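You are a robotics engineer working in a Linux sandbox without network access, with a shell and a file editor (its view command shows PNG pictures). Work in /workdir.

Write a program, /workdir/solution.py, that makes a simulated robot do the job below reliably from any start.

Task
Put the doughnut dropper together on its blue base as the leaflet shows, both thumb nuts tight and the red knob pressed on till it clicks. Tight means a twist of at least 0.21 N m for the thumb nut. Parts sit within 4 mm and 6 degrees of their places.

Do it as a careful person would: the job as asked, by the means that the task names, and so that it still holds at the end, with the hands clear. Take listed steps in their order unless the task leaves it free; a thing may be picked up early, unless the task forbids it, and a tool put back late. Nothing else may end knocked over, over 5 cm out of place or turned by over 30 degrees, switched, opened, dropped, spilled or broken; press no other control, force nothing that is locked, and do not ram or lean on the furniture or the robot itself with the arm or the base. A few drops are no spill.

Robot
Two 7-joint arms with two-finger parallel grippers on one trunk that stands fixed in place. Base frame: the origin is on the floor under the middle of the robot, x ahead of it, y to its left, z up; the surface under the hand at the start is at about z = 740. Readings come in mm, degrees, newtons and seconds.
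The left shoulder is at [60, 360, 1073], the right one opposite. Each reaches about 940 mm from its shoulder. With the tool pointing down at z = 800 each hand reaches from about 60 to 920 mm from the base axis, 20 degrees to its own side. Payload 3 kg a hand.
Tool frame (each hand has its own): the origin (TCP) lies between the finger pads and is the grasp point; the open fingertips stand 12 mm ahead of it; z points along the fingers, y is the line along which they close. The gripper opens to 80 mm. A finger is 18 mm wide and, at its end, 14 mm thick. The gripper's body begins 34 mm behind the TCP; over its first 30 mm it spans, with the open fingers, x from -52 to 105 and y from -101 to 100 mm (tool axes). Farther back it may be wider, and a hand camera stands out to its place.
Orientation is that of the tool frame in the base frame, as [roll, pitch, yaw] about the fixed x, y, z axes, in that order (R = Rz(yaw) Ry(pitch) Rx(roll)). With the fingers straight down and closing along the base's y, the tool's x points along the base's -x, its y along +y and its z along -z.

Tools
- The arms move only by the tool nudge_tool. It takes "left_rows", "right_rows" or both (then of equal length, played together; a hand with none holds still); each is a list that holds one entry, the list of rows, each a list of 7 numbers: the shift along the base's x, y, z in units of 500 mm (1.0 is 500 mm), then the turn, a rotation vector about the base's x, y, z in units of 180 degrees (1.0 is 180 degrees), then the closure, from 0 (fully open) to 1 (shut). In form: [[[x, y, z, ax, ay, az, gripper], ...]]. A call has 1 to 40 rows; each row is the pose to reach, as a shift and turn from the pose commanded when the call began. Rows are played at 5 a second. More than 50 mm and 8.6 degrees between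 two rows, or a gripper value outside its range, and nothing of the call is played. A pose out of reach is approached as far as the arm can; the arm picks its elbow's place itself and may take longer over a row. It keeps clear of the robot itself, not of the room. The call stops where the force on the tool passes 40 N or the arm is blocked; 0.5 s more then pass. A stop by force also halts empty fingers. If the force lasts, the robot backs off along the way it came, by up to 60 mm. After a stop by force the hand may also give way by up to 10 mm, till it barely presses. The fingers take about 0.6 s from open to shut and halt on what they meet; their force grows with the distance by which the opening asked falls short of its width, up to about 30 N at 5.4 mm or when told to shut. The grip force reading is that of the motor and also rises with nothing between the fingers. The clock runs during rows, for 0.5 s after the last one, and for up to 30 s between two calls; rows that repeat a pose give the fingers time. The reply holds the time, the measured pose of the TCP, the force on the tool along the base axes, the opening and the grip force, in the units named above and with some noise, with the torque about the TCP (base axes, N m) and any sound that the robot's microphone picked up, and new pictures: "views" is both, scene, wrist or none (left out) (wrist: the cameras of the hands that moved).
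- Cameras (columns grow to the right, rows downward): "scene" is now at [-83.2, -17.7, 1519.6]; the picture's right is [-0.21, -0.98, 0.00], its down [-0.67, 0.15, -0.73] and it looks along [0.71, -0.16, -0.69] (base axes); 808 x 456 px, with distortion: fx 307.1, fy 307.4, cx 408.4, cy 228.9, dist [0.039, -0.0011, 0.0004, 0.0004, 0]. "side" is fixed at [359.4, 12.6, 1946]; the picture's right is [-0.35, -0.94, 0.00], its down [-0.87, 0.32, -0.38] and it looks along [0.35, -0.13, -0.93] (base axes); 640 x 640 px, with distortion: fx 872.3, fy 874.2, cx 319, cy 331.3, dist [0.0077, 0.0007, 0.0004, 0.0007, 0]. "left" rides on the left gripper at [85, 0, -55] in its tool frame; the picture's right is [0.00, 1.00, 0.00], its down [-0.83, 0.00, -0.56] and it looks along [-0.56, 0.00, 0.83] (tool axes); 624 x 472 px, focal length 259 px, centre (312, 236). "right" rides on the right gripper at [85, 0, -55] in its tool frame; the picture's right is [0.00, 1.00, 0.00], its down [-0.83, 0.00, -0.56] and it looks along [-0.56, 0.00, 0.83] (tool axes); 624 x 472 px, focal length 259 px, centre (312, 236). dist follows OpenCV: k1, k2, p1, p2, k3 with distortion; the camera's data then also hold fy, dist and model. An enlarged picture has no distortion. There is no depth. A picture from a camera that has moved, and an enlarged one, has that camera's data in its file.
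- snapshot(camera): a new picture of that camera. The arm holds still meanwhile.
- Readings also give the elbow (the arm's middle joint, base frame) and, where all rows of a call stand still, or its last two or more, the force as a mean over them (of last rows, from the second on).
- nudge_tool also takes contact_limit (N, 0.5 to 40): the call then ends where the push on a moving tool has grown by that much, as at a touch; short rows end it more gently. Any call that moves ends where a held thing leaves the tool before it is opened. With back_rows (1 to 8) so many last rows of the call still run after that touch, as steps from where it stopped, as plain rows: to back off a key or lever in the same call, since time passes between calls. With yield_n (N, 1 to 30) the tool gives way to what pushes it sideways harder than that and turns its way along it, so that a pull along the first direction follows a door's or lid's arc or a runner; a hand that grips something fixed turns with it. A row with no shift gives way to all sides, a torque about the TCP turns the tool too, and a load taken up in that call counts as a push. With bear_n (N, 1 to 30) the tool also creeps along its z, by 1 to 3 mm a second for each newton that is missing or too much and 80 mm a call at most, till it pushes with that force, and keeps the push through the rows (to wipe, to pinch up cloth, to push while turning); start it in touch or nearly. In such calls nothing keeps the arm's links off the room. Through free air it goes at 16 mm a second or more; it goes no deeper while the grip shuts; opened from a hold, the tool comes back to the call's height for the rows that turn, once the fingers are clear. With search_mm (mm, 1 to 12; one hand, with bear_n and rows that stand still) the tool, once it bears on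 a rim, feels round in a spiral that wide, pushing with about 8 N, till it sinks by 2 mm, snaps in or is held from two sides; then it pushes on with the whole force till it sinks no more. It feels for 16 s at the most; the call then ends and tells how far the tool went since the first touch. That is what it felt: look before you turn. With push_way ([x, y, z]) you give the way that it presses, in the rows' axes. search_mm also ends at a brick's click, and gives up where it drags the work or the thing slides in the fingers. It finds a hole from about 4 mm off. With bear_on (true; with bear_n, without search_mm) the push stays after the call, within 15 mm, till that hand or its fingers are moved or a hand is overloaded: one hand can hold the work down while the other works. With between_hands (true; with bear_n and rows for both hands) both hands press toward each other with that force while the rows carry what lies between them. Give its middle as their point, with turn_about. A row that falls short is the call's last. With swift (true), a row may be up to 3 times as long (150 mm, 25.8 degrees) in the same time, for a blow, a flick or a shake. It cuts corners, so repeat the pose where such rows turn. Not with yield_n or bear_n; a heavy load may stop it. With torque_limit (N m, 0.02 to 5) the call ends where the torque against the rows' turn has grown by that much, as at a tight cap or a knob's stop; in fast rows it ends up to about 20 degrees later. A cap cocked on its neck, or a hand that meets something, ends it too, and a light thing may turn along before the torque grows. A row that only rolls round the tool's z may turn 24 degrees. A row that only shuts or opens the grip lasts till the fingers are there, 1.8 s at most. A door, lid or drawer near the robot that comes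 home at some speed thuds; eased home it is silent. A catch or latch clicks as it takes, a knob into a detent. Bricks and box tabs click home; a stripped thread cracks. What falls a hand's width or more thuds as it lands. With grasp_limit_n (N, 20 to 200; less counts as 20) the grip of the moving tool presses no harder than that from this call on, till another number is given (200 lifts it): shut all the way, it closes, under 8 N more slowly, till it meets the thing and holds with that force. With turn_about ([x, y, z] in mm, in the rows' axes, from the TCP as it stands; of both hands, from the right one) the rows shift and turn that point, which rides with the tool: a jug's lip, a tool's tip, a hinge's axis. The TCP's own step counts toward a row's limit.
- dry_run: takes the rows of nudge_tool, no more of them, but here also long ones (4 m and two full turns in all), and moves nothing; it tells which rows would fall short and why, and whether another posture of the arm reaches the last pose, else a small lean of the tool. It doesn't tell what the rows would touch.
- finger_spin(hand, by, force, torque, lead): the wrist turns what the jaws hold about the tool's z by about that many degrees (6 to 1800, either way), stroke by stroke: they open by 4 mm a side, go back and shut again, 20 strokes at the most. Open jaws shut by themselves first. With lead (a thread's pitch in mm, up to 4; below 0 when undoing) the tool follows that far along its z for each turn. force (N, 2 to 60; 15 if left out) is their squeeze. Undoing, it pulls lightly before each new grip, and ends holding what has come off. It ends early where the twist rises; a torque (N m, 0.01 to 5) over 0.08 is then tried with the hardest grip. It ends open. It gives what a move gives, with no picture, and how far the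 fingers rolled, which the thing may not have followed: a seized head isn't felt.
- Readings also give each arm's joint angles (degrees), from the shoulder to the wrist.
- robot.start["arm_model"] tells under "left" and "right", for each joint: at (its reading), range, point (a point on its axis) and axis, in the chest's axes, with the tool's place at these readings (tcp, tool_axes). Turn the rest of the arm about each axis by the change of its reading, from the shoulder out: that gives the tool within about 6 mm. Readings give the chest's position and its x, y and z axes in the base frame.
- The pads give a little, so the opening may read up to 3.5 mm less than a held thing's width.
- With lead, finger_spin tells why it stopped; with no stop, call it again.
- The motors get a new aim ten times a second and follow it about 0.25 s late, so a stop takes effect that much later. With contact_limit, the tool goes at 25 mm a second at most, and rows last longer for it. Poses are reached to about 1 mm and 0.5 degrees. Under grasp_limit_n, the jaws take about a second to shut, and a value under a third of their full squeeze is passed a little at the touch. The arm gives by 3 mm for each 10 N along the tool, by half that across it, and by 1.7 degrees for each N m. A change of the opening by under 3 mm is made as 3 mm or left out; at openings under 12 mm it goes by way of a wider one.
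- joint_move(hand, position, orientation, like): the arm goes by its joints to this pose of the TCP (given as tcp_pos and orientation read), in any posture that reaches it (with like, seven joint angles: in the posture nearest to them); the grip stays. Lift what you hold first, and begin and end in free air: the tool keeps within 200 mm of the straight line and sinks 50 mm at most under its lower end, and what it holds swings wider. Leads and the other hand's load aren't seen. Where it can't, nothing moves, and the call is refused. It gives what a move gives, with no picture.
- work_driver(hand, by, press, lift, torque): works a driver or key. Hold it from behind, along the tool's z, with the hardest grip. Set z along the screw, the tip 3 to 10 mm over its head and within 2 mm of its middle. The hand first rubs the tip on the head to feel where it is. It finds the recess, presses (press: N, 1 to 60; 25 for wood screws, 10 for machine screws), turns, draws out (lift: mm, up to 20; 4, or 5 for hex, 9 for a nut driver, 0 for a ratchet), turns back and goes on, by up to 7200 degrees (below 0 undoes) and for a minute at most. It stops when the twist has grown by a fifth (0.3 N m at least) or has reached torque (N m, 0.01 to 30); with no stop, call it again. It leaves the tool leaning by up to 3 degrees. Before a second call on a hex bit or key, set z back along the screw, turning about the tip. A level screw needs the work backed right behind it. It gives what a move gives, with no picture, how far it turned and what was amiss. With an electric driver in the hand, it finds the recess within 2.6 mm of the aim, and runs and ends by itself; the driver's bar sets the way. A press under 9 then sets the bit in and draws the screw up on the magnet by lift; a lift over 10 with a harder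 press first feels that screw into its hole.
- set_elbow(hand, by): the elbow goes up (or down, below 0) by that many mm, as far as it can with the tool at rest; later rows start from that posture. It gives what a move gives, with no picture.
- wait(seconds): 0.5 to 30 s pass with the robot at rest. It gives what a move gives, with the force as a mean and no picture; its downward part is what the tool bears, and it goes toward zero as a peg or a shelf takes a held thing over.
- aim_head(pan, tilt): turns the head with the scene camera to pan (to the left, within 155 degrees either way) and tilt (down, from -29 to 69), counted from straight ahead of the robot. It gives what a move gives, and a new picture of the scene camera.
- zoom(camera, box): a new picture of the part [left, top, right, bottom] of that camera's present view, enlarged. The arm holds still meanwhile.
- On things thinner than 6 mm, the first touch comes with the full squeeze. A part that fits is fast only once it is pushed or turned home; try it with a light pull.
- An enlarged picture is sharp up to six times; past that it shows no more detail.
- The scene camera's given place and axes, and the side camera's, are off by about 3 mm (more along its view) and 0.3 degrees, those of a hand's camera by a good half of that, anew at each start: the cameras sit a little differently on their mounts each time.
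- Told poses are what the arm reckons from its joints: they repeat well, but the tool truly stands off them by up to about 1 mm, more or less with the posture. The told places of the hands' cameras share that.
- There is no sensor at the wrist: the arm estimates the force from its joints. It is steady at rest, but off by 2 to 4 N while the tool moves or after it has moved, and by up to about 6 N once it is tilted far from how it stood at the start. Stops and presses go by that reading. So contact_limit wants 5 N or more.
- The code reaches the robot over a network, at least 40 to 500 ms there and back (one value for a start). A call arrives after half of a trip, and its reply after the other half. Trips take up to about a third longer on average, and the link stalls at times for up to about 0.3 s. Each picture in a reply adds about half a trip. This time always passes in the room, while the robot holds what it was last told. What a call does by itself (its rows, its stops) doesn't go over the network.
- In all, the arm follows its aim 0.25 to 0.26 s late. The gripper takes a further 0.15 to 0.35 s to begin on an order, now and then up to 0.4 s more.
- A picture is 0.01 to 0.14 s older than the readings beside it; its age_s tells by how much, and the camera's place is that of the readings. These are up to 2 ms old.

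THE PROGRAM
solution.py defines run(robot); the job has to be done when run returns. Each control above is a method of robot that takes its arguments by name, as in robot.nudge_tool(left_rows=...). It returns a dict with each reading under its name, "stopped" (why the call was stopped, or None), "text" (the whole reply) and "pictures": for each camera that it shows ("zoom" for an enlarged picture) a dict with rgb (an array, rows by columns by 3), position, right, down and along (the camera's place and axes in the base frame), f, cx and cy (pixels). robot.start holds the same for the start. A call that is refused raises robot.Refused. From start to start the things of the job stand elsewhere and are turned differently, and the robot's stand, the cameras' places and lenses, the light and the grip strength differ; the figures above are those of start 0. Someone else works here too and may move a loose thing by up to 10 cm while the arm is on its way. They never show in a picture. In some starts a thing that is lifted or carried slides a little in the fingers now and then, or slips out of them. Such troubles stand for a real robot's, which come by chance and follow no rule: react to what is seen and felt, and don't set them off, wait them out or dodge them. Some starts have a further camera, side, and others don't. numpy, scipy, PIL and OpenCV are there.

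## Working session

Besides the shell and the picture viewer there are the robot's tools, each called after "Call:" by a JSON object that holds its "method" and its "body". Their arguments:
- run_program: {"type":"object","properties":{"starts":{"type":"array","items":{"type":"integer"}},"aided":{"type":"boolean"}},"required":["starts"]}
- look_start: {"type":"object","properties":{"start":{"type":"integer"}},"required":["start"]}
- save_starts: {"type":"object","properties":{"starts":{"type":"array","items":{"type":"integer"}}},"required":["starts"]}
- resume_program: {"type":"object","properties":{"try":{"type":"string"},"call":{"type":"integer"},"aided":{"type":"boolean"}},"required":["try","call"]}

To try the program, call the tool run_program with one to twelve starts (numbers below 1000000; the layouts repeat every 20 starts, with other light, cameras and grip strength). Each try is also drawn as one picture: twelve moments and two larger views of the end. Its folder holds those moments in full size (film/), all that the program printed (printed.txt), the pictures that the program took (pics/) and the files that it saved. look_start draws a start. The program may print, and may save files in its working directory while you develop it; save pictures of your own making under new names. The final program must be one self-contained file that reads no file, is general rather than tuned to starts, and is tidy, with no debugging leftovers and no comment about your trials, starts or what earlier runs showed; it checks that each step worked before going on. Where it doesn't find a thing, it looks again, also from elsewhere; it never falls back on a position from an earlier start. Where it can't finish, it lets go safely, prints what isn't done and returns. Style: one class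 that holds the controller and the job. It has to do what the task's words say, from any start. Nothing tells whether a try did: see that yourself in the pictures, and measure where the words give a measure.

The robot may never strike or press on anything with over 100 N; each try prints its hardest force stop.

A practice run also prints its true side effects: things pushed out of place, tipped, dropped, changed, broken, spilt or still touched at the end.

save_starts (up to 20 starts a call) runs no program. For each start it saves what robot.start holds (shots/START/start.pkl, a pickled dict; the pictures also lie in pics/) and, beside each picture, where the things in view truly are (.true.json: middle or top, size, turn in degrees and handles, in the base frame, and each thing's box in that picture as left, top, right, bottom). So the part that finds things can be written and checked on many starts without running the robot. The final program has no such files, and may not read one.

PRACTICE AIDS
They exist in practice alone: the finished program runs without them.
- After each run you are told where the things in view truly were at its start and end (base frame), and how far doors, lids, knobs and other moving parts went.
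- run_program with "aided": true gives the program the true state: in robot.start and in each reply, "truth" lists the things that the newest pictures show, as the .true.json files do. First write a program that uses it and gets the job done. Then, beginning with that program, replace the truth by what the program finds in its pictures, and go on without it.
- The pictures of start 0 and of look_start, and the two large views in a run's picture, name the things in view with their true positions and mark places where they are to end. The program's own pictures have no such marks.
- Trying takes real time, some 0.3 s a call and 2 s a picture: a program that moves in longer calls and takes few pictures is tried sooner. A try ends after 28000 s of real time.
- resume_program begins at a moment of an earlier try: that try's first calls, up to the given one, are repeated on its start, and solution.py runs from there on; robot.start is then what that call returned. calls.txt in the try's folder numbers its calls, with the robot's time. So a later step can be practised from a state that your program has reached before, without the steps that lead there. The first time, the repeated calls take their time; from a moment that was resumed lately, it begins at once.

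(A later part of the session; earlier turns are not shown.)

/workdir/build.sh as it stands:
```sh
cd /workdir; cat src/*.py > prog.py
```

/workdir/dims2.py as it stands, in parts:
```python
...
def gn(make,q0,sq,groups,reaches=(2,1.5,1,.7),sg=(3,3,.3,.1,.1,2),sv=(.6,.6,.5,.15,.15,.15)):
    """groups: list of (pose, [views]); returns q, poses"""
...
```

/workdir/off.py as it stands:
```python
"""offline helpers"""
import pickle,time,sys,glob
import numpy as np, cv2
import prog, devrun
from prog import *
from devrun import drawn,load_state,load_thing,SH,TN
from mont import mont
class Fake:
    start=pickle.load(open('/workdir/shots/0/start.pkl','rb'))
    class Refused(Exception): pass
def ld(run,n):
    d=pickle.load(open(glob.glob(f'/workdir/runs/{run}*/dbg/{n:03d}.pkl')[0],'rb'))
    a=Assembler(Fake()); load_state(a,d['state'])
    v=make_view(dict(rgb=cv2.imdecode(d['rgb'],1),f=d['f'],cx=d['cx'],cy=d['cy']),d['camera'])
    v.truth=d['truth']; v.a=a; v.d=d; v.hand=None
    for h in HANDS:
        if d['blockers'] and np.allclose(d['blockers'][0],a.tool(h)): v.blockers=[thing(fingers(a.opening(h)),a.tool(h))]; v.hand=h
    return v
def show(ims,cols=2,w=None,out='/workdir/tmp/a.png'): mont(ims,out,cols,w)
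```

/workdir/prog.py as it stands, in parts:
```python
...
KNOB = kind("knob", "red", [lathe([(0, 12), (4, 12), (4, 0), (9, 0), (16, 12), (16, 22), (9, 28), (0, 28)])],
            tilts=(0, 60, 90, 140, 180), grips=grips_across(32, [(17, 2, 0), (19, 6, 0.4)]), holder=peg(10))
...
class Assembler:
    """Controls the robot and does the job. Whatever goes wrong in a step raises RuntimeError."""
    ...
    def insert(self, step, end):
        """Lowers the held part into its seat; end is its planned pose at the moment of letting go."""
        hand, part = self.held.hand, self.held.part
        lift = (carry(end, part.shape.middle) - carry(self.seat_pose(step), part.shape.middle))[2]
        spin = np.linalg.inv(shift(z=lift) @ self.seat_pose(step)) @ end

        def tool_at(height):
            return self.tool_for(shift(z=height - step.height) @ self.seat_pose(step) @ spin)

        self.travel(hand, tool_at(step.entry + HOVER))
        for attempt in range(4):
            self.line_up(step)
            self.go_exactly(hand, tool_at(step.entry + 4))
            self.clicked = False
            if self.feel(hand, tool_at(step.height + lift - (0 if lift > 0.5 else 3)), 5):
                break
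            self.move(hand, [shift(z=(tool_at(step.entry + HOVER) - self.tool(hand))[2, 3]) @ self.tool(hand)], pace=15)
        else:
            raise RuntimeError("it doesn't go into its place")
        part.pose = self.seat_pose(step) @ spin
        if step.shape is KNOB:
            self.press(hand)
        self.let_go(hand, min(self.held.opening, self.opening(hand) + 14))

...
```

```bash
cd /workdir && cat > lg.sh <<'E'
# usage: lg.sh run [from [to]] [all]
f=$(ls -d /workdir/runs/$1*/ | head -1)out.txt
awk -v a=${2:-0} -v b=${3:-99999} '{n=substr($1,2)+0; if($1!~/^\[/ || (n>=a&&n<=b)) print}' $f | if [ -z "$4" ]; then grep -vE "^\[[0-9]+\] +\. (nudge_tool .*\] $)|^\[[0-9]+\] +(plan|follow_held|take|insert|check) "; else cat; fi | sed -E 's/ elb \[[^]]*\]//; s/ +/ /g; s/\[ /[/g' | cut -c1-230
E
bash lg.sh 017 9 150
```

```text
[9] fit base [9] sup 0.89 [774.7 -125.7 806. ] tilt 0.0 d [-0.3 -0.7 0. ] err [12.7 2.3 -1. ] ttilt 0
[9] fit base [9] sup 0.89 [774.9 -125.8 806. ] tilt 0.0 d [-0.1 -0.8 0. ] err [12.9 2.2 -1. ] ttilt 0
[9] fit base [9] sup 0.85 [774.7 -125.9 806. ] tilt 0.0 d [-0.3 -0.9 0. ] err [12.7 2.1 -1. ] ttilt 0
[9] fit base [9] sup 0.83 [774.6 -125.8 806. ] tilt 0.0 d [-0.4 -0.8 0. ] err [12.6 2.2 -1. ] ttilt 0
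[9] fit board [9] sup 0.9 [837.3 -124. 743.1] tilt 0.0 d [-0.6 1.9 0.1] 
[9] fit board [9] sup 0.9 [837.3 -124. 743.1] tilt 0.0 d [-0.6 1.8 0.1] 
[9] fit board [9] sup 0.9 [837.3 -123.9 743.1] tilt 0.0 d [-0.6 1.9 0. ] 
[10] fit base [10] sup 0.73 [776.4 -125.7 806.1] tilt 0.0 d [1.6 0.1 0.1] err [14.4 2.3 -0.9] ttilt 0
[10] fit bridge plate [10] sup 0.94 [719.7 -382.9 767.1] tilt 0.0 d [0.1 2.2 0. ] err [13.7 0.1 -2.9] ttilt 0
[10] fit bridge plate [10] sup 0.94 [719.7 -382.9 767.1] tilt 0.0 d [0.1 2.2 0. ] err [13.7 0.1 -2.9] ttilt 0
[10] fit bridge plate [10] sup 0.66 [719.8 -383. 767.1] tilt 0.0 d [0.1 2.1 0. ] err [13.8 0. -2.9] ttilt 0
[10] fit bridge plate [10] sup 0.65 [719.8 -382.8 767.1] tilt 0.0 d [0.1 2.2 0. ] err [13.8 0.2 -2.9] ttilt 0
[10] fit plunger [10] sup 0.74 [842. -453.8 836.3] tilt 0.0 d [-2.7 1.3 -0. ] err [18. -1.8 -2.7] ttilt 0
[10] fit plunger [10] sup 0.73 [842. -453.8 836.3] tilt 0.0 d [-2.7 1.3 -0. ] err [18. -1.8 -2.7] ttilt 0
[10] fit batter hopper [10] sup 0.88 [851.2 132.1 792.6] tilt 0.0 d [1.5 2.2 0.1] err [17.2 4.1 -2.4] ttilt 0
[10] fit drip pan [10] sup 0.96 [725. 166.4 761. ] tilt 0.0 d [-1.1 0.1 0. ] err [16. 4.4 -3. ] ttilt 0
[10] fit spacer tube [10] sup 0.87 [766.3 30.2 784.1] tilt 0.0 d [0.7 -0.7 -0. ] err [16.3 3.2 -2.9] ttilt 0
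[10] fit spacer tube [10] sup 0.93 [826.9 31. 784.1] tilt 0.0 d [0.2 0.2 -0. ] err [16.9 3. -2.9] ttilt 0
[10] fit forming sleeve [10] sup 0.87 [814.5 -297.1 770.7] tilt 0.0 d [0.9 0.2 0. ] err [16.5 0.9 -3.3] ttilt 0
[10] fit knob [10] sup 0.81 [814.1 -377.7 763.1] tilt 0.0 d [1.5 -0.6 0. ] err [15.1 0.3 -2.9] ttilt 0
[10] fit thumb nut [10] sup 0.9 [699.2 75.2 757.1] tilt 0.0 d [0.5 -0.7 0. ] err [14.2 4.2 -2.9] ttilt 0
[10] fit thumb nut [10] sup 0.89 [699.8 14.6 757.1] tilt 0.0 d [1.1 1.7 0. ] err [14.8 3.6 -2.9] ttilt 0
[10] measure_base (real 29s)
[12] fit base [12] sup 0.87 [762.8 -127.7 810.3] tilt 0.0 d [-0.6 0. 0.3] err [0.8 0.3 3.3] ttilt 0
[14] fit base [14] sup 0.9 [763.5 -128.8 808.9] tilt 0.0 d [-0.4 -0. 0.5] err [1.5 -0.8 1.9] ttilt 0
[14] mount drip pan (real 42s)
[14] -> right final cost 0.84 yaw/lean (90, 17) (61, 17) [671. 163.8 773.9] [727.7 -108.3 789.3]
[17] fit drip pan [17] sup 0.92 [710.4 162. 764.9] tilt 0.0 d [-0.3 0.2 0.4] err [1.4 0. 0.9] ttilt 0
[17] -> right final cost 0.83 yaw/lean (90, 17) (61, 17) [669.8 162. 774.3] [727.7 -108.3 789.3]
[23] fit drip pan [23] sup 0.91 [708.8 162.3 808.1] tilt 1.5 d [-1.1 -0.4 0.8] err [1.8 -0.7 0.1] ttilt 1
[23] -> held change [-0.7 1. -0.1] [-1.1 -0.3 0.1]
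[23] -> right final cost 0.53 yaw/lean (-270, 18) (61, 18) [669.2 161.2 817.9] [727.7 -108.8 789.3]
[25] fit drip pan [25] sup 0.95 [763.8 -128. 819.7] tilt 0.2 d [-0.1 -0. -0.1] err [0.8 -1. 0.7] ttilt 0
[25] -> held change [0.1 0.1 0. ] [-0.2 0. 0. ]
[26] fit base [26] sup 0.76 [761.8 -128.4 809.5] tilt 0.0 d [-0.3 -0.2 -0.1] err [-0.2 -0.4 2.5] ttilt 0
[33] fit drip pan [33] sup 0.95 [762.4 -126.8 779.4] tilt 0.5 d [-0.4 -0.3 0.6] err [0.4 0.2 0.4] ttilt 0
[33] mount spacer tube (real 81s)
[33] -> right final cost 1.51 yaw/lean (-225, 0) (46, 0) [753. 27.7 818.6] [761.1 -48.4 833.9]
[35] fit spacer tube [35] sup 0.92 [751.5 26.8 787.6] tilt 0.0 d [-0.5 0.1 -0. ] err [1.5 -0.2 0.6] ttilt 0
[35] -> right final cost 1.6 yaw/lean (-60, 0) (46, 0) [751.5 26.8 818.6] [761.1 -48.4 833.9]
[42] fit spacer tube [42] sup 0.86 [752.1 25.1 833. ] tilt 0.2 d [-0.3 0.1 0.5] err [2.1 -1.9 1. ] ttilt 0
[42] -> held change [-1.7 -0.1 -0.5] [-0.1 0.2 0.1]
[42] -> right final cost 2.37 yaw/lean (-60, 0) (45, 0) [750.6 28.4 863. ] [759.8 -49.6 858.4]
[44] fit spacer tube [44] sup 0.88 [761.6 -48.6 932.9] tilt 0.3 d [-0.1 0.1 -0.1] err [1.6 -1.6 0.9] ttilt 0
[44] -> held change [0.1 0.2 0.1] [-0.1 0.2 -0. ]
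[45] fit base [45] sup 0.75 [763. -128.6 809.3] tilt 0.0 d [0.1 -0.1 -0.2] err [1. -0.6 2.3] ttilt 0
[46] fit base [46] sup 0.93 [764. -127.8 809.3] tilt 0.0 d [1.1 0.7 0. ] err [2. 0.2 2.3] ttilt 0
[49] . nudge_tool r 15 {'contact_limit': 7} t 108.9 [761.4 -50. 858.6] o 20.0 F [-0.4, 0.1, 1.3] q [20 55 7 65 -6 60 -19] stopped in row 15 (right hand): TOUCH
[50] TRUTH moved spacer tube [761.0, -48.0, 802.0] yaw 22.0 tilt 0
[53] fit spacer tube [53] sup 0.97 [763. -48.8 803.3] tilt 0.6 d [0.2 0.1 -0.4] err [2. -0.8 1.3] ttilt 0
[53] mount spacer tube (real 129s)
[53] -> right final cost 2.96 yaw/lean (15, 20) (76, 20) [812. 28.1 818.3] [764.9 -209.5 833.4]
[55] fit spacer tube [55] sup 0.89 [812.4 26.6 787.7] tilt 0.0 d [-0.2 0.1 0.1] err [2.4 -1.4 0.7] ttilt 0
[55] -> right final cost 2.91 yaw/lean (15, 20) (76, 20) [810.8 26.2 818.4] [764.9 -209.5 833.4]
[61] fit spacer tube [61] sup 0.96 [810.7 26.8 833.6] tilt 0.9 d [0.1 0.2 0.1] err [1.7 -2.2 1.6] ttilt 1
[61] -> held change [0.3 0.3 -0.9] [-0.2 -1. 0.1]
[61] -> right final cost 1.23 yaw/lean (15, 19) (76, 19) [812.1 27.2 863.4] [765.2 -207.6 833.2]
[63] fit spacer tube [63] sup 0.95 [765.4 -208.3 932.5] tilt 0.2 d [-0. 0.1 -0.2] err [0.4 -1.3 1.5] ttilt 0
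[63] -> held change [-0. 0.1 0.2] [-0.1 -0.1 0. ]
[64] fit base [64] sup 0.83 [762.5 -127.9 809.5] tilt 0.0 d [-0.5 -0. 0.2] err [0.5 0.1 2.5] ttilt 0
[65] fit base [65] sup 0.77 [762.5 -127.9 809.6] tilt 0.0 d [-0. -0. 0.] err [0.5 0.1 2.6] ttilt 0
[67] . nudge_tool r 21 {'contact_limit': 7} t 142.5 [763.4 -208.3 834.7] o 20.0 F [0.1, -0.6, 1.6] q [-10 47 23 92 3 36 -73] stopped in row 21 (right hand): TOUCH
[71] fit spacer tube [71] sup 0.94 [763.4 -208.1 803.5] tilt 0.2 d [-0.2 -0.3 0.5] err [1.4 -0.1 1.5] ttilt 0
[71] mount bridge plate (real 179s)
[71] -> right final cost 0.74 yaw/lean (-270, 0) (-269, 0) [706.4 -385.4 780.1] [762.5 -127.9 851.1]
[73] fit bridge plate [73] sup 0.87 [706.5 -383.8 770.8] tilt 0.0 d [0.1 -0.4 0.2] err [0.5 -0.8 0.8] ttilt 0
[73] -> right final cost 0.25 yaw/lean (-269, 0) (-269, 0) [706.5 -383.8 773.8] [762.5 -127.9 844.6]
[79] fit bridge plate [79] sup 0.75 [706. -384.3 815.7] tilt 0.7 d [0.1 -0.1 0.3] err [-0. -0.3 0.7] ttilt 0
[79] -> held change [0. -0.1 -0.3] [0.3 -0.6 0.1]
[79] -> right final cost 0.08 yaw/lean (-269, 1) (-269, 1) [705.8 -383.8 818.2] [762.4 -127.5 844.4]
[81] fit bridge plate [81] sup 0.72 [763.1 -128.1 903.3] tilt 0.3 d [-0. -0.1 0. ] err [1.1 -1.1 1.3] ttilt 1
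[81] -> held change [0.1 0. -0. ] [-0.1 0.2 0. ]
[82] fit base [82] sup 0.9 [762.8 -127.6 809.6] tilt 0.0 d [-0.7 0.2 0.1] err [0.8 0.4 2.6] ttilt 0
[86] . nudge_tool r 7 {'contact_limit': 7} t 172.1 [762.5 -127.4 844.9] o 69.5 F [-0.4, -1.8, 0.3] q [7 52 16 76 -16 56 -65] stopped in row 7 (right hand): TOUCH
[90] fit bridge plate [90] sup 0.93 [762.6 -127.4 842.2] tilt 0.5 d [-0.2 0.3 -0.4] err [0.6 -0.4 1.2] ttilt 0
[90] mount thumb nut (real 211s)
[90] -> right final cost 0.13 yaw/lean (-15, 0) (46, 0) [686.5 12.1 767.6] [762. -47.6 867.6]
[92] fit thumb nut [92] sup 0.81 [686.9 10.8 760.6] tilt 0.0 d [0.4 -0.3 0.1] err [1.9 -0.2 0.6] ttilt 0
[92] -> right final cost 0.13 yaw/lean (-15, 0) (46, 0) [686.9 10.8 767.6] [762. -47.6 867.6]
[98] fit thumb nut [98] sup 0.76 [687. 9.8 804.8] tilt 0.7 d [0.6 -0.4 -0.3] err [2. -2.2 -0.2] ttilt 0
[98] -> held change [-0.8 -0.1 0.3] [-0.3 -0.8 0. ]
[98] -> right final cost 0.03 yaw/lean (-15, 1) (45, 1) [685.7 10.6 811.8] [761.3 -48.1 867.4]
[100] fit thumb nut [100] sup 0.75 [762.4 -47.3 907.4] tilt 0.1 d [0.2 0.1 -0.1] err [2.4 -0.3 0.4] ttilt 1
[100] -> held change [-0.2 -0. 0.1] [0. -0. 0.]
[101] fit base [101] sup 0.67 [762.8 -128.5 809.6] tilt 0.0 d [-0. 0.1 0. ] err [0.8 -0.5 2.6] ttilt 0
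[102] fit base [102] sup 0.79 [762.6 -128.6 809.6] tilt 0.0 d [-0.2 -0.1 -0. ] err [0.6 -0.6 2.6] ttilt 0
[104] . nudge_tool r 4 {'contact_limit': 7} t 202.9 [761.6 -48.8 867.8] o 26.8 F [0.7, -0.8, 0.7] q [18 55 9 64 -9 62 -18] stopped in row 4 (right hand): TOUCH
[108] fit thumb nut [108] sup 0.79 [761.2 -48.9 862.4] tilt 0.4 d [0.1 -0.3 -0.2] err [1.2 -0.9 2.4] ttilt 0
[108] tighten thumb nut (real 251s)
[112] . finger_spin r {'by': 1800, 'lead': 1.25, 'torque': 0.3} t 277.3 [760.2 -48.3 862.2] o 42.0 F [1.2, -0.8, 0.6] q [32 55 -12 66 12 60 104] fingers rolled: 1030.0 | strokes: 7
[113] . finger_spin r {'by': 1800, 'lead': 1.25, 'torque': 0.3} t 350.5 [761. -45.9 858.2] o 79.8 F [-0.2, 0.0, 0.8] q [32 56 -12 65 12 60 106] fingers rolled: 900.0 | strokes: 6
[113] TRUTH moved thumb nut [761.0, -46.0, 853.0] yaw 108.0 tilt 0
[114] . finger_spin r {'by': 1800, 'lead': 1.25, 'torque': 0.3} t 387.6 [761.5 -47.4 858.6] o 41.8 F [-1.3, -0.8, 0.9] q [16 56 12 65 -11 60 -31] fingers rolled: 208.0 | strokes: 4 | stopped: the twist at the wrist rose to the tor
[118] fit base [118] sup 0.67 [762.2 -127.2 809.5] tilt 0.0 d [-0.3 0.4 -0.1] err [1.2 -1.2 2.5] ttilt 0
[120] fit thumb nut [120] sup 0.84 [761.7 -46.4 853.8] tilt 0.3 d [0.1 -0.1 0.3] err [1.7 -0.4 0.8] ttilt 0
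[120] mount thumb nut (real 530s)
[120] -> right final cost 0.02 yaw/lean (60, 0) (30, 0) [685.9 72.7 767.6] [762.9 -207.2 867.5]
[122] fit thumb nut [122] sup 0.85 [686.5 71.5 760.7] tilt 0.0 d [-0.4 -0.2 0.1] err [1.5 0.5 0.7] ttilt 0
[122] -> right final cost 0.02 yaw/lean (60, 0) (30, 0) [686.5 71.5 767.7] [762.9 -207.2 867.5]
[128] fit thumb nut [128] sup 0.73 [686.7 71.4 806.3] tilt 1.1 d [-0. -0.2 0.1] err [1.7 0.4 1.3] ttilt 0
[128] -> held change [-0.2 -0. -0.1] [-0.4 -1.1 -0. ]
[128] -> right final cost 0.01 yaw/lean (60, 1) (31, 1) [686.5 71.5 813.5] [762.9 -207.1 867.8]
[130] fit thumb nut [130] sup 0.74 [762.5 -207.4 905.8] tilt 0.8 d [0.2 0.1 0. ] err [0.5 -1.4 0.8] ttilt 1
[130] -> held change [0.8 -0. -0. ] [0.2 0.6 0. ]
[131] fit base [131] sup 0.57 [761.8 -126.3 809.4] tilt 0.0 d [-0.4 -0.1 -0.1] err [0.8 -0.3 2.4] ttilt 0
[132] fit base [132] sup 0.51 [761.7 -126.3 809.4] tilt 0.0 d [-0.1 0. -0. ] err [0.7 -0.3 2.4] ttilt 0
[136] . nudge_tool r 4 {'contact_limit': 7} t 422.0 [763.6 -206.7 868.5] o 27.5 F [-0.4, -1.2, 0.4] q [8 44 5 84 -5 53 -15] stopped in row 4 (right hand): TOUCH
[140] fit thumb nut [140] sup 0.79 [764.1 -206.5 860.2] tilt 1.0 d [-0.4 -0.2 0.8] err [2.1 -0.5 0.2] ttilt 0
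[140] tighten thumb nut (real 567s)
[144] . finger_spin r {'by': 1800, 'lead': 1.25, 'torque': 0.3} t 497.1 [762.8 -206.1 860. ] o 43.0 F [0.2, -1.6, 0.5] q [25 46 -16 84 15 53 104] fingers rolled: 1030.0 | strokes: 7
[145] . finger_spin r {'by': 1800, 'lead': 1.25, 'torque': 0.3} t 560.2 [762.2 -208.8 857.4] o 42.0 F [-0.2, -0.6, 1.1] q [25 45 -16 85 15 52 103] fingers rolled: 900.0 | strokes: 6
[146] . finger_spin r {'by': 1800, 'lead': 1.25, 'torque': 0.3} t 616.1 [762.1 -207.7 858.6] o 62.8 F [-0.1, -1.5, 0.8] q [7 44 6 85 -5 51 -15] fingers rolled: 411.0 | strokes: 4 | stopped: the twist at the wrist rose to the torqu
[150] fit base [150] sup 0.6 [761.5 -126.7 809.4] tilt 0.0 d [-0.2 -0.4 0. ] err [0.5 0.3 2.4] ttilt 0
```

View /workdir/runs/017_start1/film.png

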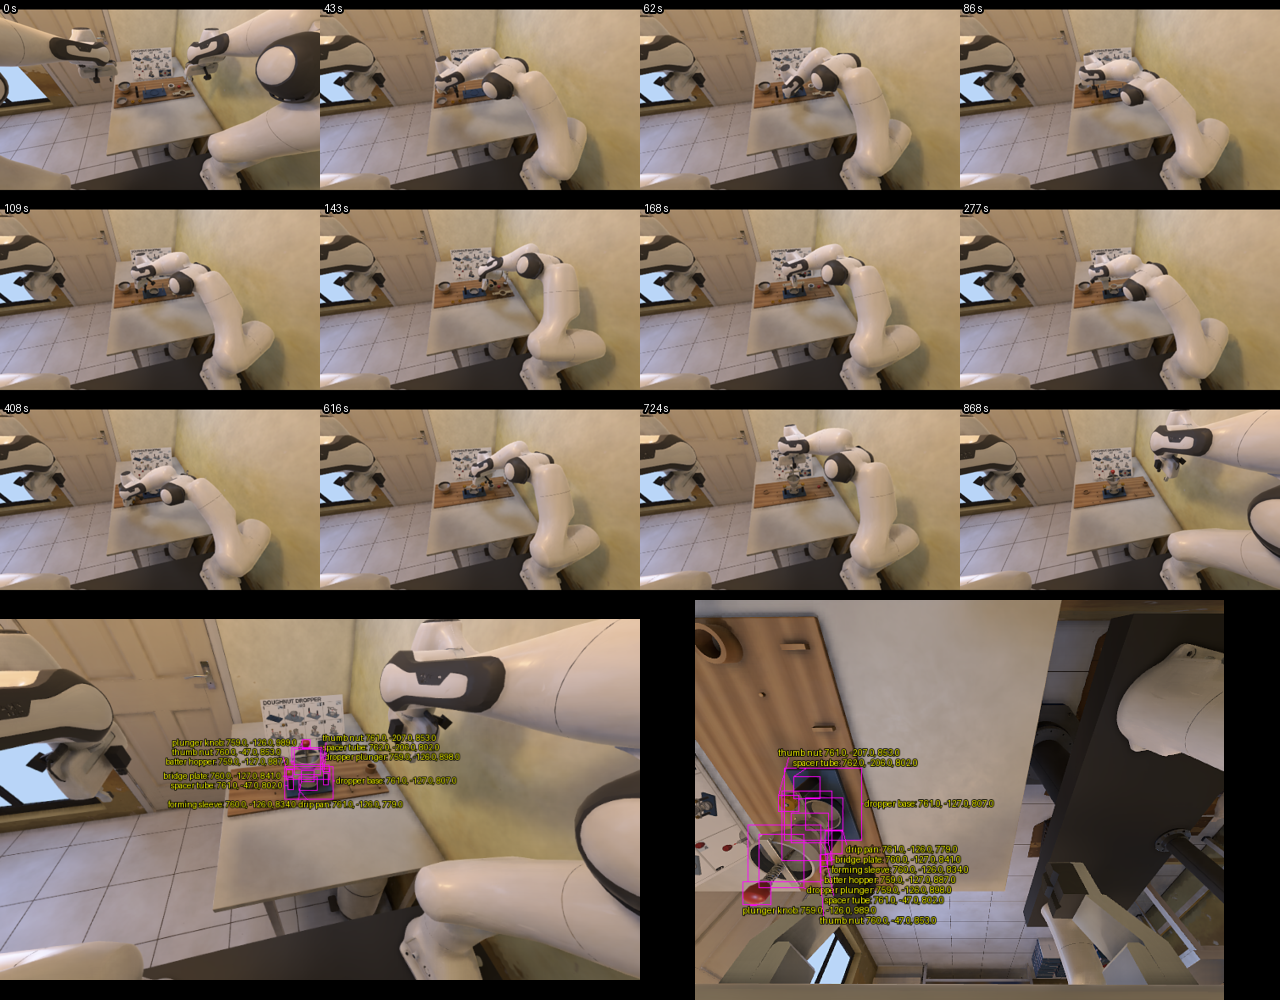

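```bash
cd /workdir && bash lg.sh 017 152 | grep -v "held change" | sed -E 's/ d \[[^]]*\]//; s/ q \[[^]]*\]//; s/stopped in row//' | cut -c1-170
```

```text
[152] fit thumb nut [152] sup 0.88 [762.1 -207.6 854.6] tilt 0.4 err [1.1 -0.6 1.6] ttilt 0
[152] mount forming sleeve (real 866s)
[152] -> right final cost 0.81 yaw/lean (-270, 0) (45, 0) [801.2 -299.6 798.1] [761.3 -126.4 858.5]
[154] fit forming sleeve [154] sup 0.81 [799. -297.8 774.6] tilt 0.0 err [1. 0.2 0.6] ttilt 0
[154] -> right final cost 0.81 yaw/lean (-270, 0) (45, 0) [799. -297.8 798.5] [761.3 -126.4 858.5]
[160] fit forming sleeve [160] sup 0.77 [798.4 -298.1 820.2] tilt 0.9 err [1.4 -1.1 1.2] ttilt 0
[160] -> right final cost 0.71 yaw/lean (-270, 1) (46, 1) [798.3 -296.4 842.1] [761.9 -125.8 857. ]
[162] fit forming sleeve [162] sup 0.82 [761.2 -126.6 902.5] tilt 0.3 err [1.2 -0.6 1.5] ttilt 1
[163] fit base [163] sup 0.61 [761.8 -127.4 809.4] tilt 0.0 err [0.8 -0.4 2.4] ttilt 0
[167] . nudge_tool r 8 {'contact_limit': 7} t 650.9 [762.6 -126.6 858.3] o 58.2 F [-0.1, -1.2, 1.1]  8 (right hand): TOUCH
[171] fit forming sleeve [171] sup 0.82 [761.8 -127.1 835.4] tilt 0.3 err [0.8 -1.1 1.4] ttilt 0
[171] mount batter hopper (real 906s)
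[171] -> left final cost 1.14 yaw/lean (-45, 10) (-90, 10) [799.9 92.6 833.6] [708.8 -126.7 925.1]
[174] fit batter hopper [174] sup 0.79 [834.3 127.6 795.5] tilt 0.0 err [0.3 -0.4 0.5] ttilt 0
[174] -> left final cost 1.14 yaw/lean (-45, 10) (-90, 10) [796.4 90.6 833. ] [708.8 -126.7 925.1]
[180] fit batter hopper [180] sup 0.82 [833.4 127.6 839.6] tilt 0.4 err [-0.6 -0.4 -0.4] ttilt 0
[180] -> left final cost 0.8 yaw/lean (-45, 10) (-90, 10) [796.6 90.8 877.3] [709.1 -127.1 925.3]
[182] fit batter hopper [182] sup 0.77 [761.8 -126.4 935.7] tilt 0.2 err [-0.2 -0.4 -0.3] ttilt 0
[183] fit base [183] sup 0.6 [760.1 -126.5 809.4] tilt 0.0 err [-0.9 0.5 2.4] ttilt 0
[189] fit batter hopper [189] sup 0.81 [759.5 -127.2 886.8] tilt 0.2 err [-0.5 -0.2 -0.2] ttilt 0
[189] mount plunger (real 944s)
[189] -> right final cost 0.39 yaw/lean (-90, 0) (0, 0) [828.7 -456.3 913.9] [759.6 -127.3 973. ]
[193] fit plunger [193] sup 0.71 [825.6 -455.2 839.9] tilt 0.0 err [0.6 -3.2 0.9] ttilt 0
[193] -> right final cost 0.34 yaw/lean (-89, 0) (0, 0) [825.6 -455.2 913.9] [759.6 -127.3 973. ]
[199] fit plunger [199] sup 0.81 [825.3 -455.3 885.4] tilt 0.1 err [0.3 -2.3 0.4] ttilt 0
[199] -> right final cost 0.07 yaw/lean (-90, 0) (0, 0) [825.2 -455.4 958.1] [759.6 -127.1 972.3]
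[201] fit plunger [201] sup 0.78 [758.9 -126.3 984.9] tilt 0.6 err [1.9 -1.3 0.9] ttilt 1
[202] fit base [202] sup 0.62 [762.3 -126.8 809.5] tilt 0.0 err [1.3 0.2 2.5] ttilt 0
[208] fit plunger [208] sup 0.85 [762.4 -126.8 898.7] tilt 0.5 err [1.4 0.2 0.7] ttilt 0
[208] mount knob (real 985s)
[208] -> right final cost 0.05 yaw/lean (45, 0) (45, 0) [800.8 -380.2 771.6] [762.1 -127.5 994.1]
[210] fit knob [210] sup 0.7 [800.1 -378.1 766.7] tilt 0.0 err [1.1 -0.1 0.7] ttilt 0
[210] -> right final cost 0.02 yaw/lean (15, 0) (45, 0) [800.1 -378.1 771.7] [762.1 -127.5 994.1]
[216] fit knob [216] sup 0.73 [800. -378.4 813.5] tilt 1.3 err [0. -1.4 1.5] ttilt 1
[216] -> right final cost 0.01 yaw/lean (15, 2) (45, 2) [800.7 -378.2 815.9] [762.1 -127.3 993. ]
[218] fit knob [218] sup 0.74 [762. -127.2 1035.6] tilt 1.3 err [1. -1.2 1.6] ttilt 2
[219] fit base [219] sup 0.56 [761.8 -126.4 809.6] tilt 0.0 err [0.8 0.6 2.6] ttilt 0
[220] fit base [220] sup 0.89 [762.1 -126.2 809.7] tilt 0.0 err [1.1 0.8 2.7] ttilt 0
[224] . nudge_tool r 4 {'contact_limit': 7} t 763.1 [762. -127. 994.7] o 30.8 F [-1.0, -0.4, 0.1]  4 (right hand): TOUCH
[225] . nudge_tool r 2 {'contact_limit': 7} t 764.5 [762.2 -127.1 994.6] o 30.8 F [1.1, -1.2, 0.9]  2 (right hand): TOUCH
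[227] fit knob [227] sup 0.74 [762.2 -127.5 1035.9] tilt 0.4 err [0.2 -1.5 1.9] ttilt 1
[228] fit base [228] sup 0.6 [761.9 -126.7 809.8] tilt 0.0 err [0.9 0.3 2.8] ttilt 0
[229] fit base [229] sup 0.78 [762.3 -126.3 809.8] tilt 0.0 err [1.3 0.7 2.8] ttilt 0
[233] . nudge_tool r 4 {'contact_limit': 7} t 773.8 [761.9 -126.9 995. ] o 30.8 F [-0.4, -1.3, 0.9]  4 (right hand): TOUCH
[234] . nudge_tool r 2 {'contact_limit': 7} t 775.1 [762.4 -126.9 994.9] o 30.8 F [0.4, -0.8, 0.8]  2 (right hand): TOUCH
[236] fit knob [236] sup 0.75 [761.8 -127. 1035.6] tilt 0.2 err [0.8 -2. 1.6] ttilt 1
[237] fit base [237] sup 0.66 [762. -126.5 809.9] tilt 0.0 err [1. 0.5 2.9] ttilt 0
[238] fit base [238] sup 0.81 [762.2 -126.2 809.9] tilt 0.0 err [1.2 0.8 2.9] ttilt 0
[240] . nudge_tool r 4 {'contact_limit': 7} t 781.8 [762. -127. 994.9] o 30.8 F [-0.4, -1.5, 0.5]  4 (right hand): TOUCH
[241] . nudge_tool r 2 {'contact_limit': 7} t 783.2 [762.3 -126.5 995. ] o 30.8 F [-0.4, -1.6, 0.8]  2 (right hand): TOUCH
[243] fit knob [243] sup 0.74 [762.2 -126.8 1034.9] tilt 0.6 err [0.2 -1.8 1.9] ttilt 1
[244] fit base [244] sup 0.69 [762. -126.4 810. ] tilt 0.0 err [1. 0.6 3. ] ttilt 0
[245] fit base [245] sup 0.78 [762.2 -126.3 809.9] tilt 0.0 err [1.2 0.7 2.9] ttilt 0
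[247] . nudge_tool r 4 {'contact_limit': 7} t 790.0 [762.2 -127.2 994.7] o 30.8 F [-0.4, -1.6, 1.4]  4 (right hand): TOUCH
[248] . nudge_tool r 2 {'contact_limit': 7} t 791.4 [762.3 -127.2 994.6] o 30.8 F [0.8, -0.9, 1.9]  2 (right hand): TOUCH
[249] TROUBLE it doesn't go into its place
[249] recover (real 1071s)
[250] -> right STAGE cost 2.03 yaw/lean (46, 0) (60, 0) [762.2 -126.6 1037.9] [606.7 37.2 757.6]
[250] set_down (real 1075s)
[252] fit knob [252] sup 0.75 [607.3 36.7 779.7] tilt 0.5 err [0.3 -1.3 2.7] ttilt 1
[254] . nudge_tool r 7 {'contact_limit': 6} t 805.4 [606.5 37.9 759.5] o 30.8 F [1.4, -0.7, 0.6]  5 (right hand): TOUCH
[256] survey (real 1091s)
[258] fit base [258] sup 0.75 [762.6 -127. 810. ] tilt 0.0 err [1.6 0. 3. ] ttilt 0
[258] fit knob [258] sup 0.73 [606.3 39.2 754.6] tilt 0.0 err [0.3 1.2 0.6] ttilt 0
[258] mount knob (real 1096s)
[258] -> right final cost 0.02 yaw/lean (60, 0) (45, 0) [606.3 39.2 759.6] [762.4 -127.7 994.6]
[260] fit knob [260] sup 0.69 [606.7 38.8 754.7] tilt 0.0 err [0.7 0.8 0.7] ttilt 0
[260] -> right final cost 0.02 yaw/lean (60, 0) (45, 0) [606.7 38.8 759.7] [762.4 -127.7 994.6]
[266] fit knob [266] sup 0.74 [605.9 37. 801.1] tilt 0.7 err [0.9 -1. 2.1] ttilt 0
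[266] -> right final cost 0.01 yaw/lean (60, 1) (45, 1) [607.2 39.5 802.3] [763.2 -126.7 992.6]
[268] fit knob [268] sup 0.71 [761.9 -128. 1035.9] tilt 0.4 err [0.9 -2. 1.9] ttilt 1
[269] fit base [269] sup 0.66 [761.9 -126.9 810. ] tilt 0.0 err [0.9 0.1 3. ] ttilt 0
[270] fit base [270] sup 0.76 [762.2 -126.7 810. ] tilt 0.0 err [1.2 0.3 3. ] ttilt 0
[274] . nudge_tool r 4 {'contact_limit': 7} t 845.5 [763.2 -126.3 995. ] o 30.5 F [0.5, -0.2, 1.2]  4 (right hand): TOUCH
[275] . nudge_tool r 2 {'contact_limit': 7} t 846.8 [763. -126.3 994.9] o 30.5 F [0.4, -1.7, 1.1]  2 (right hand): TOUCH
[277] fit knob [277] sup 0.73 [761.9 -127.7 1035.4] tilt 0.2 err [0.9 -1.7 2.4] ttilt 1
[278] fit base [278] sup 0.69 [761.9 -126.7 810.1] tilt 0.0 err [0.9 0.3 3.1] ttilt 0
[279] fit base [279] sup 0.78 [762.2 -126.4 810.1] tilt 0.0 err [1.2 0.6 3.1] ttilt 0
[282] . nudge_tool r 4 {'contact_limit': 7} t 854.9 [763.1 -126.7 995.1] o 30.5 F [0.7, -1.1, 1.3]  4 (right hand): TOUCH
[283] press right (real 1158s)
[284] . nudge_tool r 8 {'contact_limit': 14} t 857.9 [763. -126.8 994. ] o 30.5 F [-0.5, 0.5, 1.8] heard: snap |  6 (right hand): TOUCH
[288] fit knob [288] sup 0.67 [760.7 -126.4 989.8] tilt 0.5 err [1.7 -0.4 0.8] ttilt 0
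[289] END real 1170
```

```bash
cd /workdir && python3 - <<'E'
p='src/e_job.py'; s=open(p).read()
s=s.replace("(0 if lift > 0.5 else 3)), 5):","(0 if lift > 0.5 else 3)), 8 if step.shape is KNOB else 5.5):")
open(p,'w').write(s)
E
bash build.sh
cat > solution.py <<'E'
import sys; sys.path.insert(0,'/workdir')
import devrun, prog
prog.Assembler.tighten=lambda s,step:None
def run(robot): devrun.run(robot)
E
```

```text
(no output)
```

Call:
{"method": "run_program", "body": {"starts": [0,2,3,4,5,6,7,8], "aided": true}}

```text
start 0: the program ran to its end; ended at 398 s after 227 calls; force stops 0; side effects: none; picture: runs/018_start0/film.png
truly, at the start (base frame, mm): dropper base middle [746.0, -130.0, 807.0], turned -89.0 degrees; drip pan middle [693.0, 160.0, 764.0], turned -89.0 degrees; bridge plate middle [691.0, -385.0, 770.0], turned -89.0 degrees; forming sleeve middle [783.0, -299.0, 774.0], turned -89.0 degrees; batter hopper middle [818.0, 126.0, 795.0], turned -89.0 degrees; dropper plunger middle [810.0, -454.0, 839.0], turned 1.0 degrees; spacer tube middle [734.0, 25.0, 787.0], turned -89.0 degrees; spacer tube middle [794.0, 26.0, 787.0], turned -89.0 degrees; plunger knob middle [784.0, -379.0, 766.0], turned -179.0 degrees; thumb nut middle [669.0, 69.0, 760.0], turned -179.0 degrees; thumb nut middle [670.0, 9.0, 760.0], turned -179.0 degrees
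truly, at the end (base frame, mm): dropper base middle [746.0, -130.0, 807.0], turned -89.0 degrees; drip pan middle [746.0, -130.0, 779.0], turned -118.0 degrees; bridge plate middle [747.0, -130.0, 841.0], turned -89.0 degrees; forming sleeve middle [747.0, -130.0, 834.0], turned -134.0 degrees; batter hopper middle [748.0, -131.0, 887.0], turned -134.0 degrees; dropper plunger middle [748.0, -130.0, 898.0], turned 90.0 degrees; spacer tube middle [747.0, -209.0, 802.0], turned 2.0 degrees; spacer tube middle [745.0, -50.0, 802.0], turned -118.0 degrees; plunger knob middle [748.0, -130.0, 990.0], turned -121.0 degrees; thumb nut middle [745.0, -50.0, 860.0], turned 166.0 degrees; thumb nut middle [747.0, -210.0, 860.0], turned -134.0 degrees
batter hopper: the arm was stopped in row 17 (right hand): the arm was blocked; the commanded pose is now the measured one
batter hopper: the arm was stopped in row 3 (right hand): the arm was blocked; the commanded pose is now the measured one

start 2: the program ran to its end; ended at 412 s after 209 calls; force stops 0; side effects: none; picture: runs/018_start2/film.png
truly, at the start (base frame, mm): dropper base middle [745.0, -222.0, 807.0], turned -92.0 degrees; drip pan middle [708.0, 70.0, 764.0], turned -92.0 degrees; bridge plate middle [677.0, -474.0, 770.0], turned -92.0 degrees; forming sleeve middle [773.0, -393.0, 774.0], turned -92.0 degrees; batter hopper middle [831.0, 30.0, 795.0], turned -92.0 degrees; dropper plunger middle [792.0, -549.0, 839.0], turned -2.0 degrees; spacer tube middle [742.0, -66.0, 787.0], turned -92.0 degrees; spacer tube middle [802.0, -69.0, 787.0], turned -92.0 degrees; plunger knob middle [770.0, -473.0, 766.0], turned 178.0 degrees; thumb nut middle [679.0, -19.0, 760.0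], turned 178.0 degrees; thumb nut middle [676.0, -79.0, 760.0], turned 178.0 degrees; doughnut dropper board middle [805.0, -224.0, 762.0], turned -92.0 degrees
truly, at the end (base frame, mm): dropper base middle [745.0, -222.0, 807.0], turned -92.0 degrees; drip pan middle [746.0, -222.0, 779.0], turned -94.0 degrees; bridge plate middle [746.0, -222.0, 841.0], turned -92.0 degrees; forming sleeve middle [746.0, -222.0, 834.0], turned -155.0 degrees; batter hopper middle [746.0, -223.0, 887.0], turned -155.0 degrees; dropper plunger middle [747.0, -223.0, 898.0], turned 88.0 degrees; spacer tube middle [749.0, -142.0, 802.0], turned 175.0 degrees; spacer tube middle [742.0, -302.0, 802.0], turned -155.0 degrees; plunger knob middle [747.0, -223.0, 990.0], turned -140.0 degrees; thumb nut middle [742.0, -302.0, 860.0], turned 162.0 degrees; thumb nut middle [749.0, -142.0, 860.0], turned -110.0 degrees

start 3: the program ran to its end; ended at 346 s after 161 calls; force stops 0; side effects: none; picture: runs/018_start3/film.png
truly, at the start (base frame, mm): dropper base middle [772.0, -133.0, 807.0], turned -89.0 degrees; drip pan middle [717.0, 156.0, 764.0], turned -89.0 degrees; bridge plate middle [719.0, -389.0, 770.0], turned -89.0 degrees; forming sleeve middle [810.0, -302.0, 774.0], turned -89.0 degrees; batter hopper middle [843.0, 123.0, 795.0], turned -89.0 degrees; dropper plunger middle [838.0, -457.0, 839.0], turned 1.0 degrees; spacer tube middle [760.0, 22.0, 787.0], turned -89.0 degrees; spacer tube middle [820.0, 23.0, 787.0], turned -89.0 degrees; plunger knob middle [812.0, -382.0, 766.0], turned -179.0 degrees; thumb nut middle [694.0, 66.0, 760.0], turned -179.0 degrees; thumb nut middle [695.0, 6.0, 760.0], turned -179.0 degrees
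truly, at the end (base frame, mm): dropper base middle [772.0, -133.0, 807.0], turned -89.0 degrees; drip pan middle [772.0, -133.0, 779.0], turned -117.0 degrees; bridge plate middle [772.0, -133.0, 841.0], turned -89.0 degrees; forming sleeve middle [772.0, -133.0, 834.0], turned -128.0 degrees; batter hopper middle [800.0, 102.0, 798.0], turned -87.0 degrees; dropper plunger middle [838.0, -457.0, 839.0], turned 1.0 degrees; spacer tube middle [773.0, -213.0, 802.0], turned -119.0 degrees; spacer tube middle [771.0, -53.0, 802.0], turned -163.0 degrees; plunger knob middle [812.0, -382.0, 766.0], turned -179.0 degrees; thumb nut middle [771.0, -53.0, 860.0], turned 167.0 degrees; thumb nut middle [773.0, -213.0, 860.0], turned -118.0 degrees; doughnut dropper board middle [832.0, -132.0, 762.0], turned -89.0 degrees; leaflet middle [1110.0, -128.0, 873.0], turned -90.0 degrees
batter hopper: the arm was stopped in row 19 (right hand): the arm was blocked; the commanded pose is now the measured one
batter hopper: the arm was stopped in row 4 (right hand): the arm was blocked; the commanded pose is now the measured one
batter hopper: it slipped out of the fingers
CRASH

start 4: the program ran to its end; ended at 430 s after 234 calls; force stops 0; side effects: none; picture: runs/018_start4/film.png
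truly, at the start (base frame, mm): dropper base middle [762.0, -126.0, 807.0], turned -88.0 degrees; drip pan middle [704.0, 163.0, 764.0], turned -88.0 degrees; bridge plate middle [711.0, -383.0, 770.0], turned -88.0 degrees; forming sleeve middle [801.0, -295.0, 774.0], turned -88.0 degrees; batter hopper middle [830.0, 131.0, 795.0], turned -88.0 degrees; dropper plunger middle [830.0, -449.0, 839.0], turned 2.0 degrees; spacer tube middle [747.0, 29.0, 787.0], turned -88.0 degrees; spacer tube middle [807.0, 30.0, 787.0], turned -88.0 degrees; plunger knob middle [803.0, -375.0, 766.0], turned -178.0 degrees; thumb nut middle [681.0, 72.0, 760.0], turned -178.0 degrees; thumb nut middle [683.0, 12.0, 760.0], turned -178.0 degrees; doughnut dropper board middle [822.0, -124.0, 762.0], turned -88.0 degrees
truly, at the end (base frame, mm): dropper base middle [761.0, -126.0, 807.0], turned -89.0 degrees; drip pan middle [762.0, -126.0, 779.0], turned -117.0 degrees; bridge plate middle [762.0, -126.0, 841.0], turned 91.0 degrees; forming sleeve middle [763.0, -126.0, 834.0], turned -132.0 degrees; batter hopper middle [763.0, -126.0, 887.0], turned -132.0 degrees; dropper plunger middle [763.0, -125.0, 898.0], turned 91.0 degrees; spacer tube middle [763.0, -206.0, 802.0], turned -117.0 degrees; spacer tube middle [760.0, -46.0, 802.0], turned -132.0 degrees; plunger knob middle [762.0, -125.0, 990.0], turned -147.0 degrees; thumb nut middle [759.0, -46.0, 860.0], turned 168.0 degrees; thumb nut middle [764.0, -206.0, 860.0], turned -132.0 degrees

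start 5: the program ran to its end; ended at 414 s after 235 calls; force stops 0; side effects: none; picture: runs/018_start5/film.png
truly, at the start (base frame, mm): dropper base middle [776.0, -120.0, 807.0], turned -90.0 degrees; drip pan middle [728.0, 171.0, 764.0], turned -90.0 degrees; bridge plate middle [717.0, -374.0, 770.0], turned -90.0 degrees; forming sleeve middle [810.0, -290.0, 774.0], turned -90.0 degrees; batter hopper middle [852.0, 135.0, 795.0], turned -90.0 degrees; dropper plunger middle [835.0, -445.0, 839.0], turned 0.0 degrees; spacer tube middle [767.0, 35.0, 787.0], turned -90.0 degrees; spacer tube middle [827.0, 35.0, 787.0], turned -90.0 degrees; plunger knob middle [810.0, -370.0, 766.0], turned 180.0 degrees; thumb nut middle [702.0, 81.0, 760.0], turned 180.0 degrees; thumb nut middle [702.0, 21.0, 760.0], turned 180.0 degrees
truly, at the end (base frame, mm): dropper base middle [776.0, -120.0, 807.0], turned -90.0 degrees; drip pan middle [776.0, -119.0, 779.0], turned -136.0 degrees; bridge plate middle [776.0, -120.0, 841.0], turned 90.0 degrees; forming sleeve middle [777.0, -120.0, 834.0], turned -135.0 degrees; batter hopper middle [777.0, -120.0, 887.0], turned -91.0 degrees; dropper plunger middle [778.0, -120.0, 898.0], turned 90.0 degrees; spacer tube middle [775.0, -199.0, 802.0], turned -121.0 degrees; spacer tube middle [777.0, -39.0, 802.0], turned -171.0 degrees; plunger knob middle [779.0, -120.0, 990.0], turned -150.0 degrees; thumb nut middle [776.0, -40.0, 860.0], turned 180.0 degrees; thumb nut middle [776.0, -200.0, 860.0], turned -135.0 degrees

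start 6: the program ran to its end; ended at 409 s after 218 calls; force stops 0; side effects: none; picture: runs/018_start6/film.png
truly, at the start (base frame, mm): dropper base middle [757.0, -121.0, 807.0], turned -90.0 degrees; drip pan middle [704.0, 169.0, 764.0], turned -90.0 degrees; bridge plate middle [701.0, -376.0, 770.0], turned -90.0 degrees; forming sleeve middle [793.0, -290.0, 774.0], turned -90.0 degrees; batter hopper middle [830.0, 135.0, 795.0], turned -90.0 degrees; dropper plunger middle [819.0, -445.0, 839.0], turned 0.0 degrees; spacer tube middle [745.0, 34.0, 787.0], turned -90.0 degrees; spacer tube middle [805.0, 35.0, 787.0], turned -90.0 degrees; plunger knob middle [794.0, -370.0, 766.0], turned -180.0 degrees; thumb nut middle [680.0, 79.0, 760.0], turned -180.0 degrees; thumb nut middle [681.0, 19.0, 760.0], turned -180.0 degrees
truly, at the end (base frame, mm): dropper base middle [756.0, -121.0, 807.0], turned -90.0 degrees; drip pan middle [756.0, -120.0, 779.0], turned -119.0 degrees; bridge plate middle [757.0, -120.0, 841.0], turned 91.0 degrees; forming sleeve middle [758.0, -120.0, 834.0], turned -134.0 degrees; batter hopper middle [758.0, -121.0, 887.0], turned -134.0 degrees; dropper plunger middle [758.0, -121.0, 898.0], turned 90.0 degrees; spacer tube middle [757.0, -201.0, 802.0], turned 1.0 degrees; spacer tube middle [756.0, -41.0, 802.0], turned -134.0 degrees; plunger knob middle [758.0, -121.0, 989.0], turned -149.0 degrees; thumb nut middle [756.0, -41.0, 860.0], turned 166.0 degrees; thumb nut middle [757.0, -201.0, 860.0], turned -134.0 degrees

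start 7: the program ran to its end; ended at 412 s after 225 calls; force stops 0; side effects: none; picture: runs/018_start7/film.png
truly, at the start (base frame, mm): dropper base middle [775.0, -129.0, 807.0], turned -90.0 degrees; drip pan middle [723.0, 161.0, 764.0], turned -90.0 degrees; bridge plate middle [718.0, -384.0, 770.0], turned -90.0 degrees; forming sleeve middle [811.0, -298.0, 774.0], turned -90.0 degrees; batter hopper middle [848.0, 127.0, 795.0], turned -90.0 degrees; dropper plunger middle [837.0, -453.0, 839.0], turned 0.0 degrees; spacer tube middle [764.0, 26.0, 787.0], turned -90.0 degrees; spacer tube middle [824.0, 27.0, 787.0], turned -90.0 degrees; plunger knob middle [811.0, -378.0, 766.0], turned -180.0 degrees; thumb nut middle [698.0, 71.0, 760.0], turned -180.0 degrees; thumb nut middle [699.0, 11.0, 760.0], turned -180.0 degrees; doughnut dropper board middle [835.0, -128.0, 762.0], turned -90.0 degrees
truly, at the end (base frame, mm): dropper base middle [774.0, -129.0, 807.0], turned -90.0 degrees; drip pan middle [775.0, -129.0, 779.0], turned -134.0 degrees; bridge plate middle [775.0, -129.0, 841.0], turned 90.0 degrees; forming sleeve middle [775.0, -130.0, 834.0], turned -134.0 degrees; batter hopper middle [775.0, -130.0, 887.0], turned -104.0 degrees; dropper plunger middle [775.0, -130.0, 898.0], turned 90.0 degrees; spacer tube middle [775.0, -209.0, 802.0], turned -127.0 degrees; spacer tube middle [774.0, -48.0, 802.0], turned -164.0 degrees; plunger knob middle [775.0, -130.0, 989.0], turned -149.0 degrees; thumb nut middle [774.0, -49.0, 860.0], turned 166.0 degrees; thumb nut middle [775.0, -209.0, 860.0], turned -134.0 degrees
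bridge plate: it slipped out of the fingers

start 8: the program ran to its end; ended at 533 s after 232 calls; force stops 0; side effects: none; picture: runs/018_start8/film.png
truly, at the start (base frame, mm): dropper base middle [745.0, -125.0, 807.0], turned -92.0 degrees; drip pan middle [706.0, 167.0, 764.0], turned -92.0 degrees; bridge plate middle [678.0, -378.0, 770.0], turned -92.0 degrees; forming sleeve middle [774.0, -296.0, 774.0], turned -92.0 degrees; batter hopper middle [830.0, 127.0, 795.0], turned -92.0 degrees; dropper plunger middle [793.0, -452.0, 839.0], turned -2.0 degrees; spacer tube middle [741.0, 30.0, 787.0], turned -92.0 degrees; spacer tube middle [801.0, 28.0, 787.0], turned -92.0 degrees; plunger knob middle [771.0, -376.0, 766.0], turned 178.0 degrees; thumb nut middle [678.0, 78.0, 760.0], turned 178.0 degrees; thumb nut middle [676.0, 18.0, 760.0], turned 178.0 degrees
truly, at the end (base frame, mm): dropper base middle [745.0, -125.0, 807.0], turned -92.0 degrees; drip pan middle [745.0, -125.0, 779.0], turned -108.0 degrees; bridge plate middle [746.0, -125.0, 841.0], turned -92.0 degrees; forming sleeve middle [746.0, -125.0, 834.0], turned -140.0 degrees; batter hopper middle [745.0, -125.0, 887.0], turned -139.0 degrees; dropper plunger middle [747.0, -124.0, 898.0], turned 88.0 degrees; spacer tube middle [749.0, -45.0, 802.0], turned 176.0 degrees; spacer tube middle [743.0, -205.0, 802.0], turned -23.0 degrees; plunger knob middle [747.0, -124.0, 990.0], turned 176.0 degrees; thumb nut middle [742.0, -205.0, 860.0], turned 145.0 degrees; thumb nut middle [748.0, -45.0, 860.0], turned -123.0 degrees
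batter hopper: it isn't where it was
plunger: it doesn't sit in the fingers as it was taken
```

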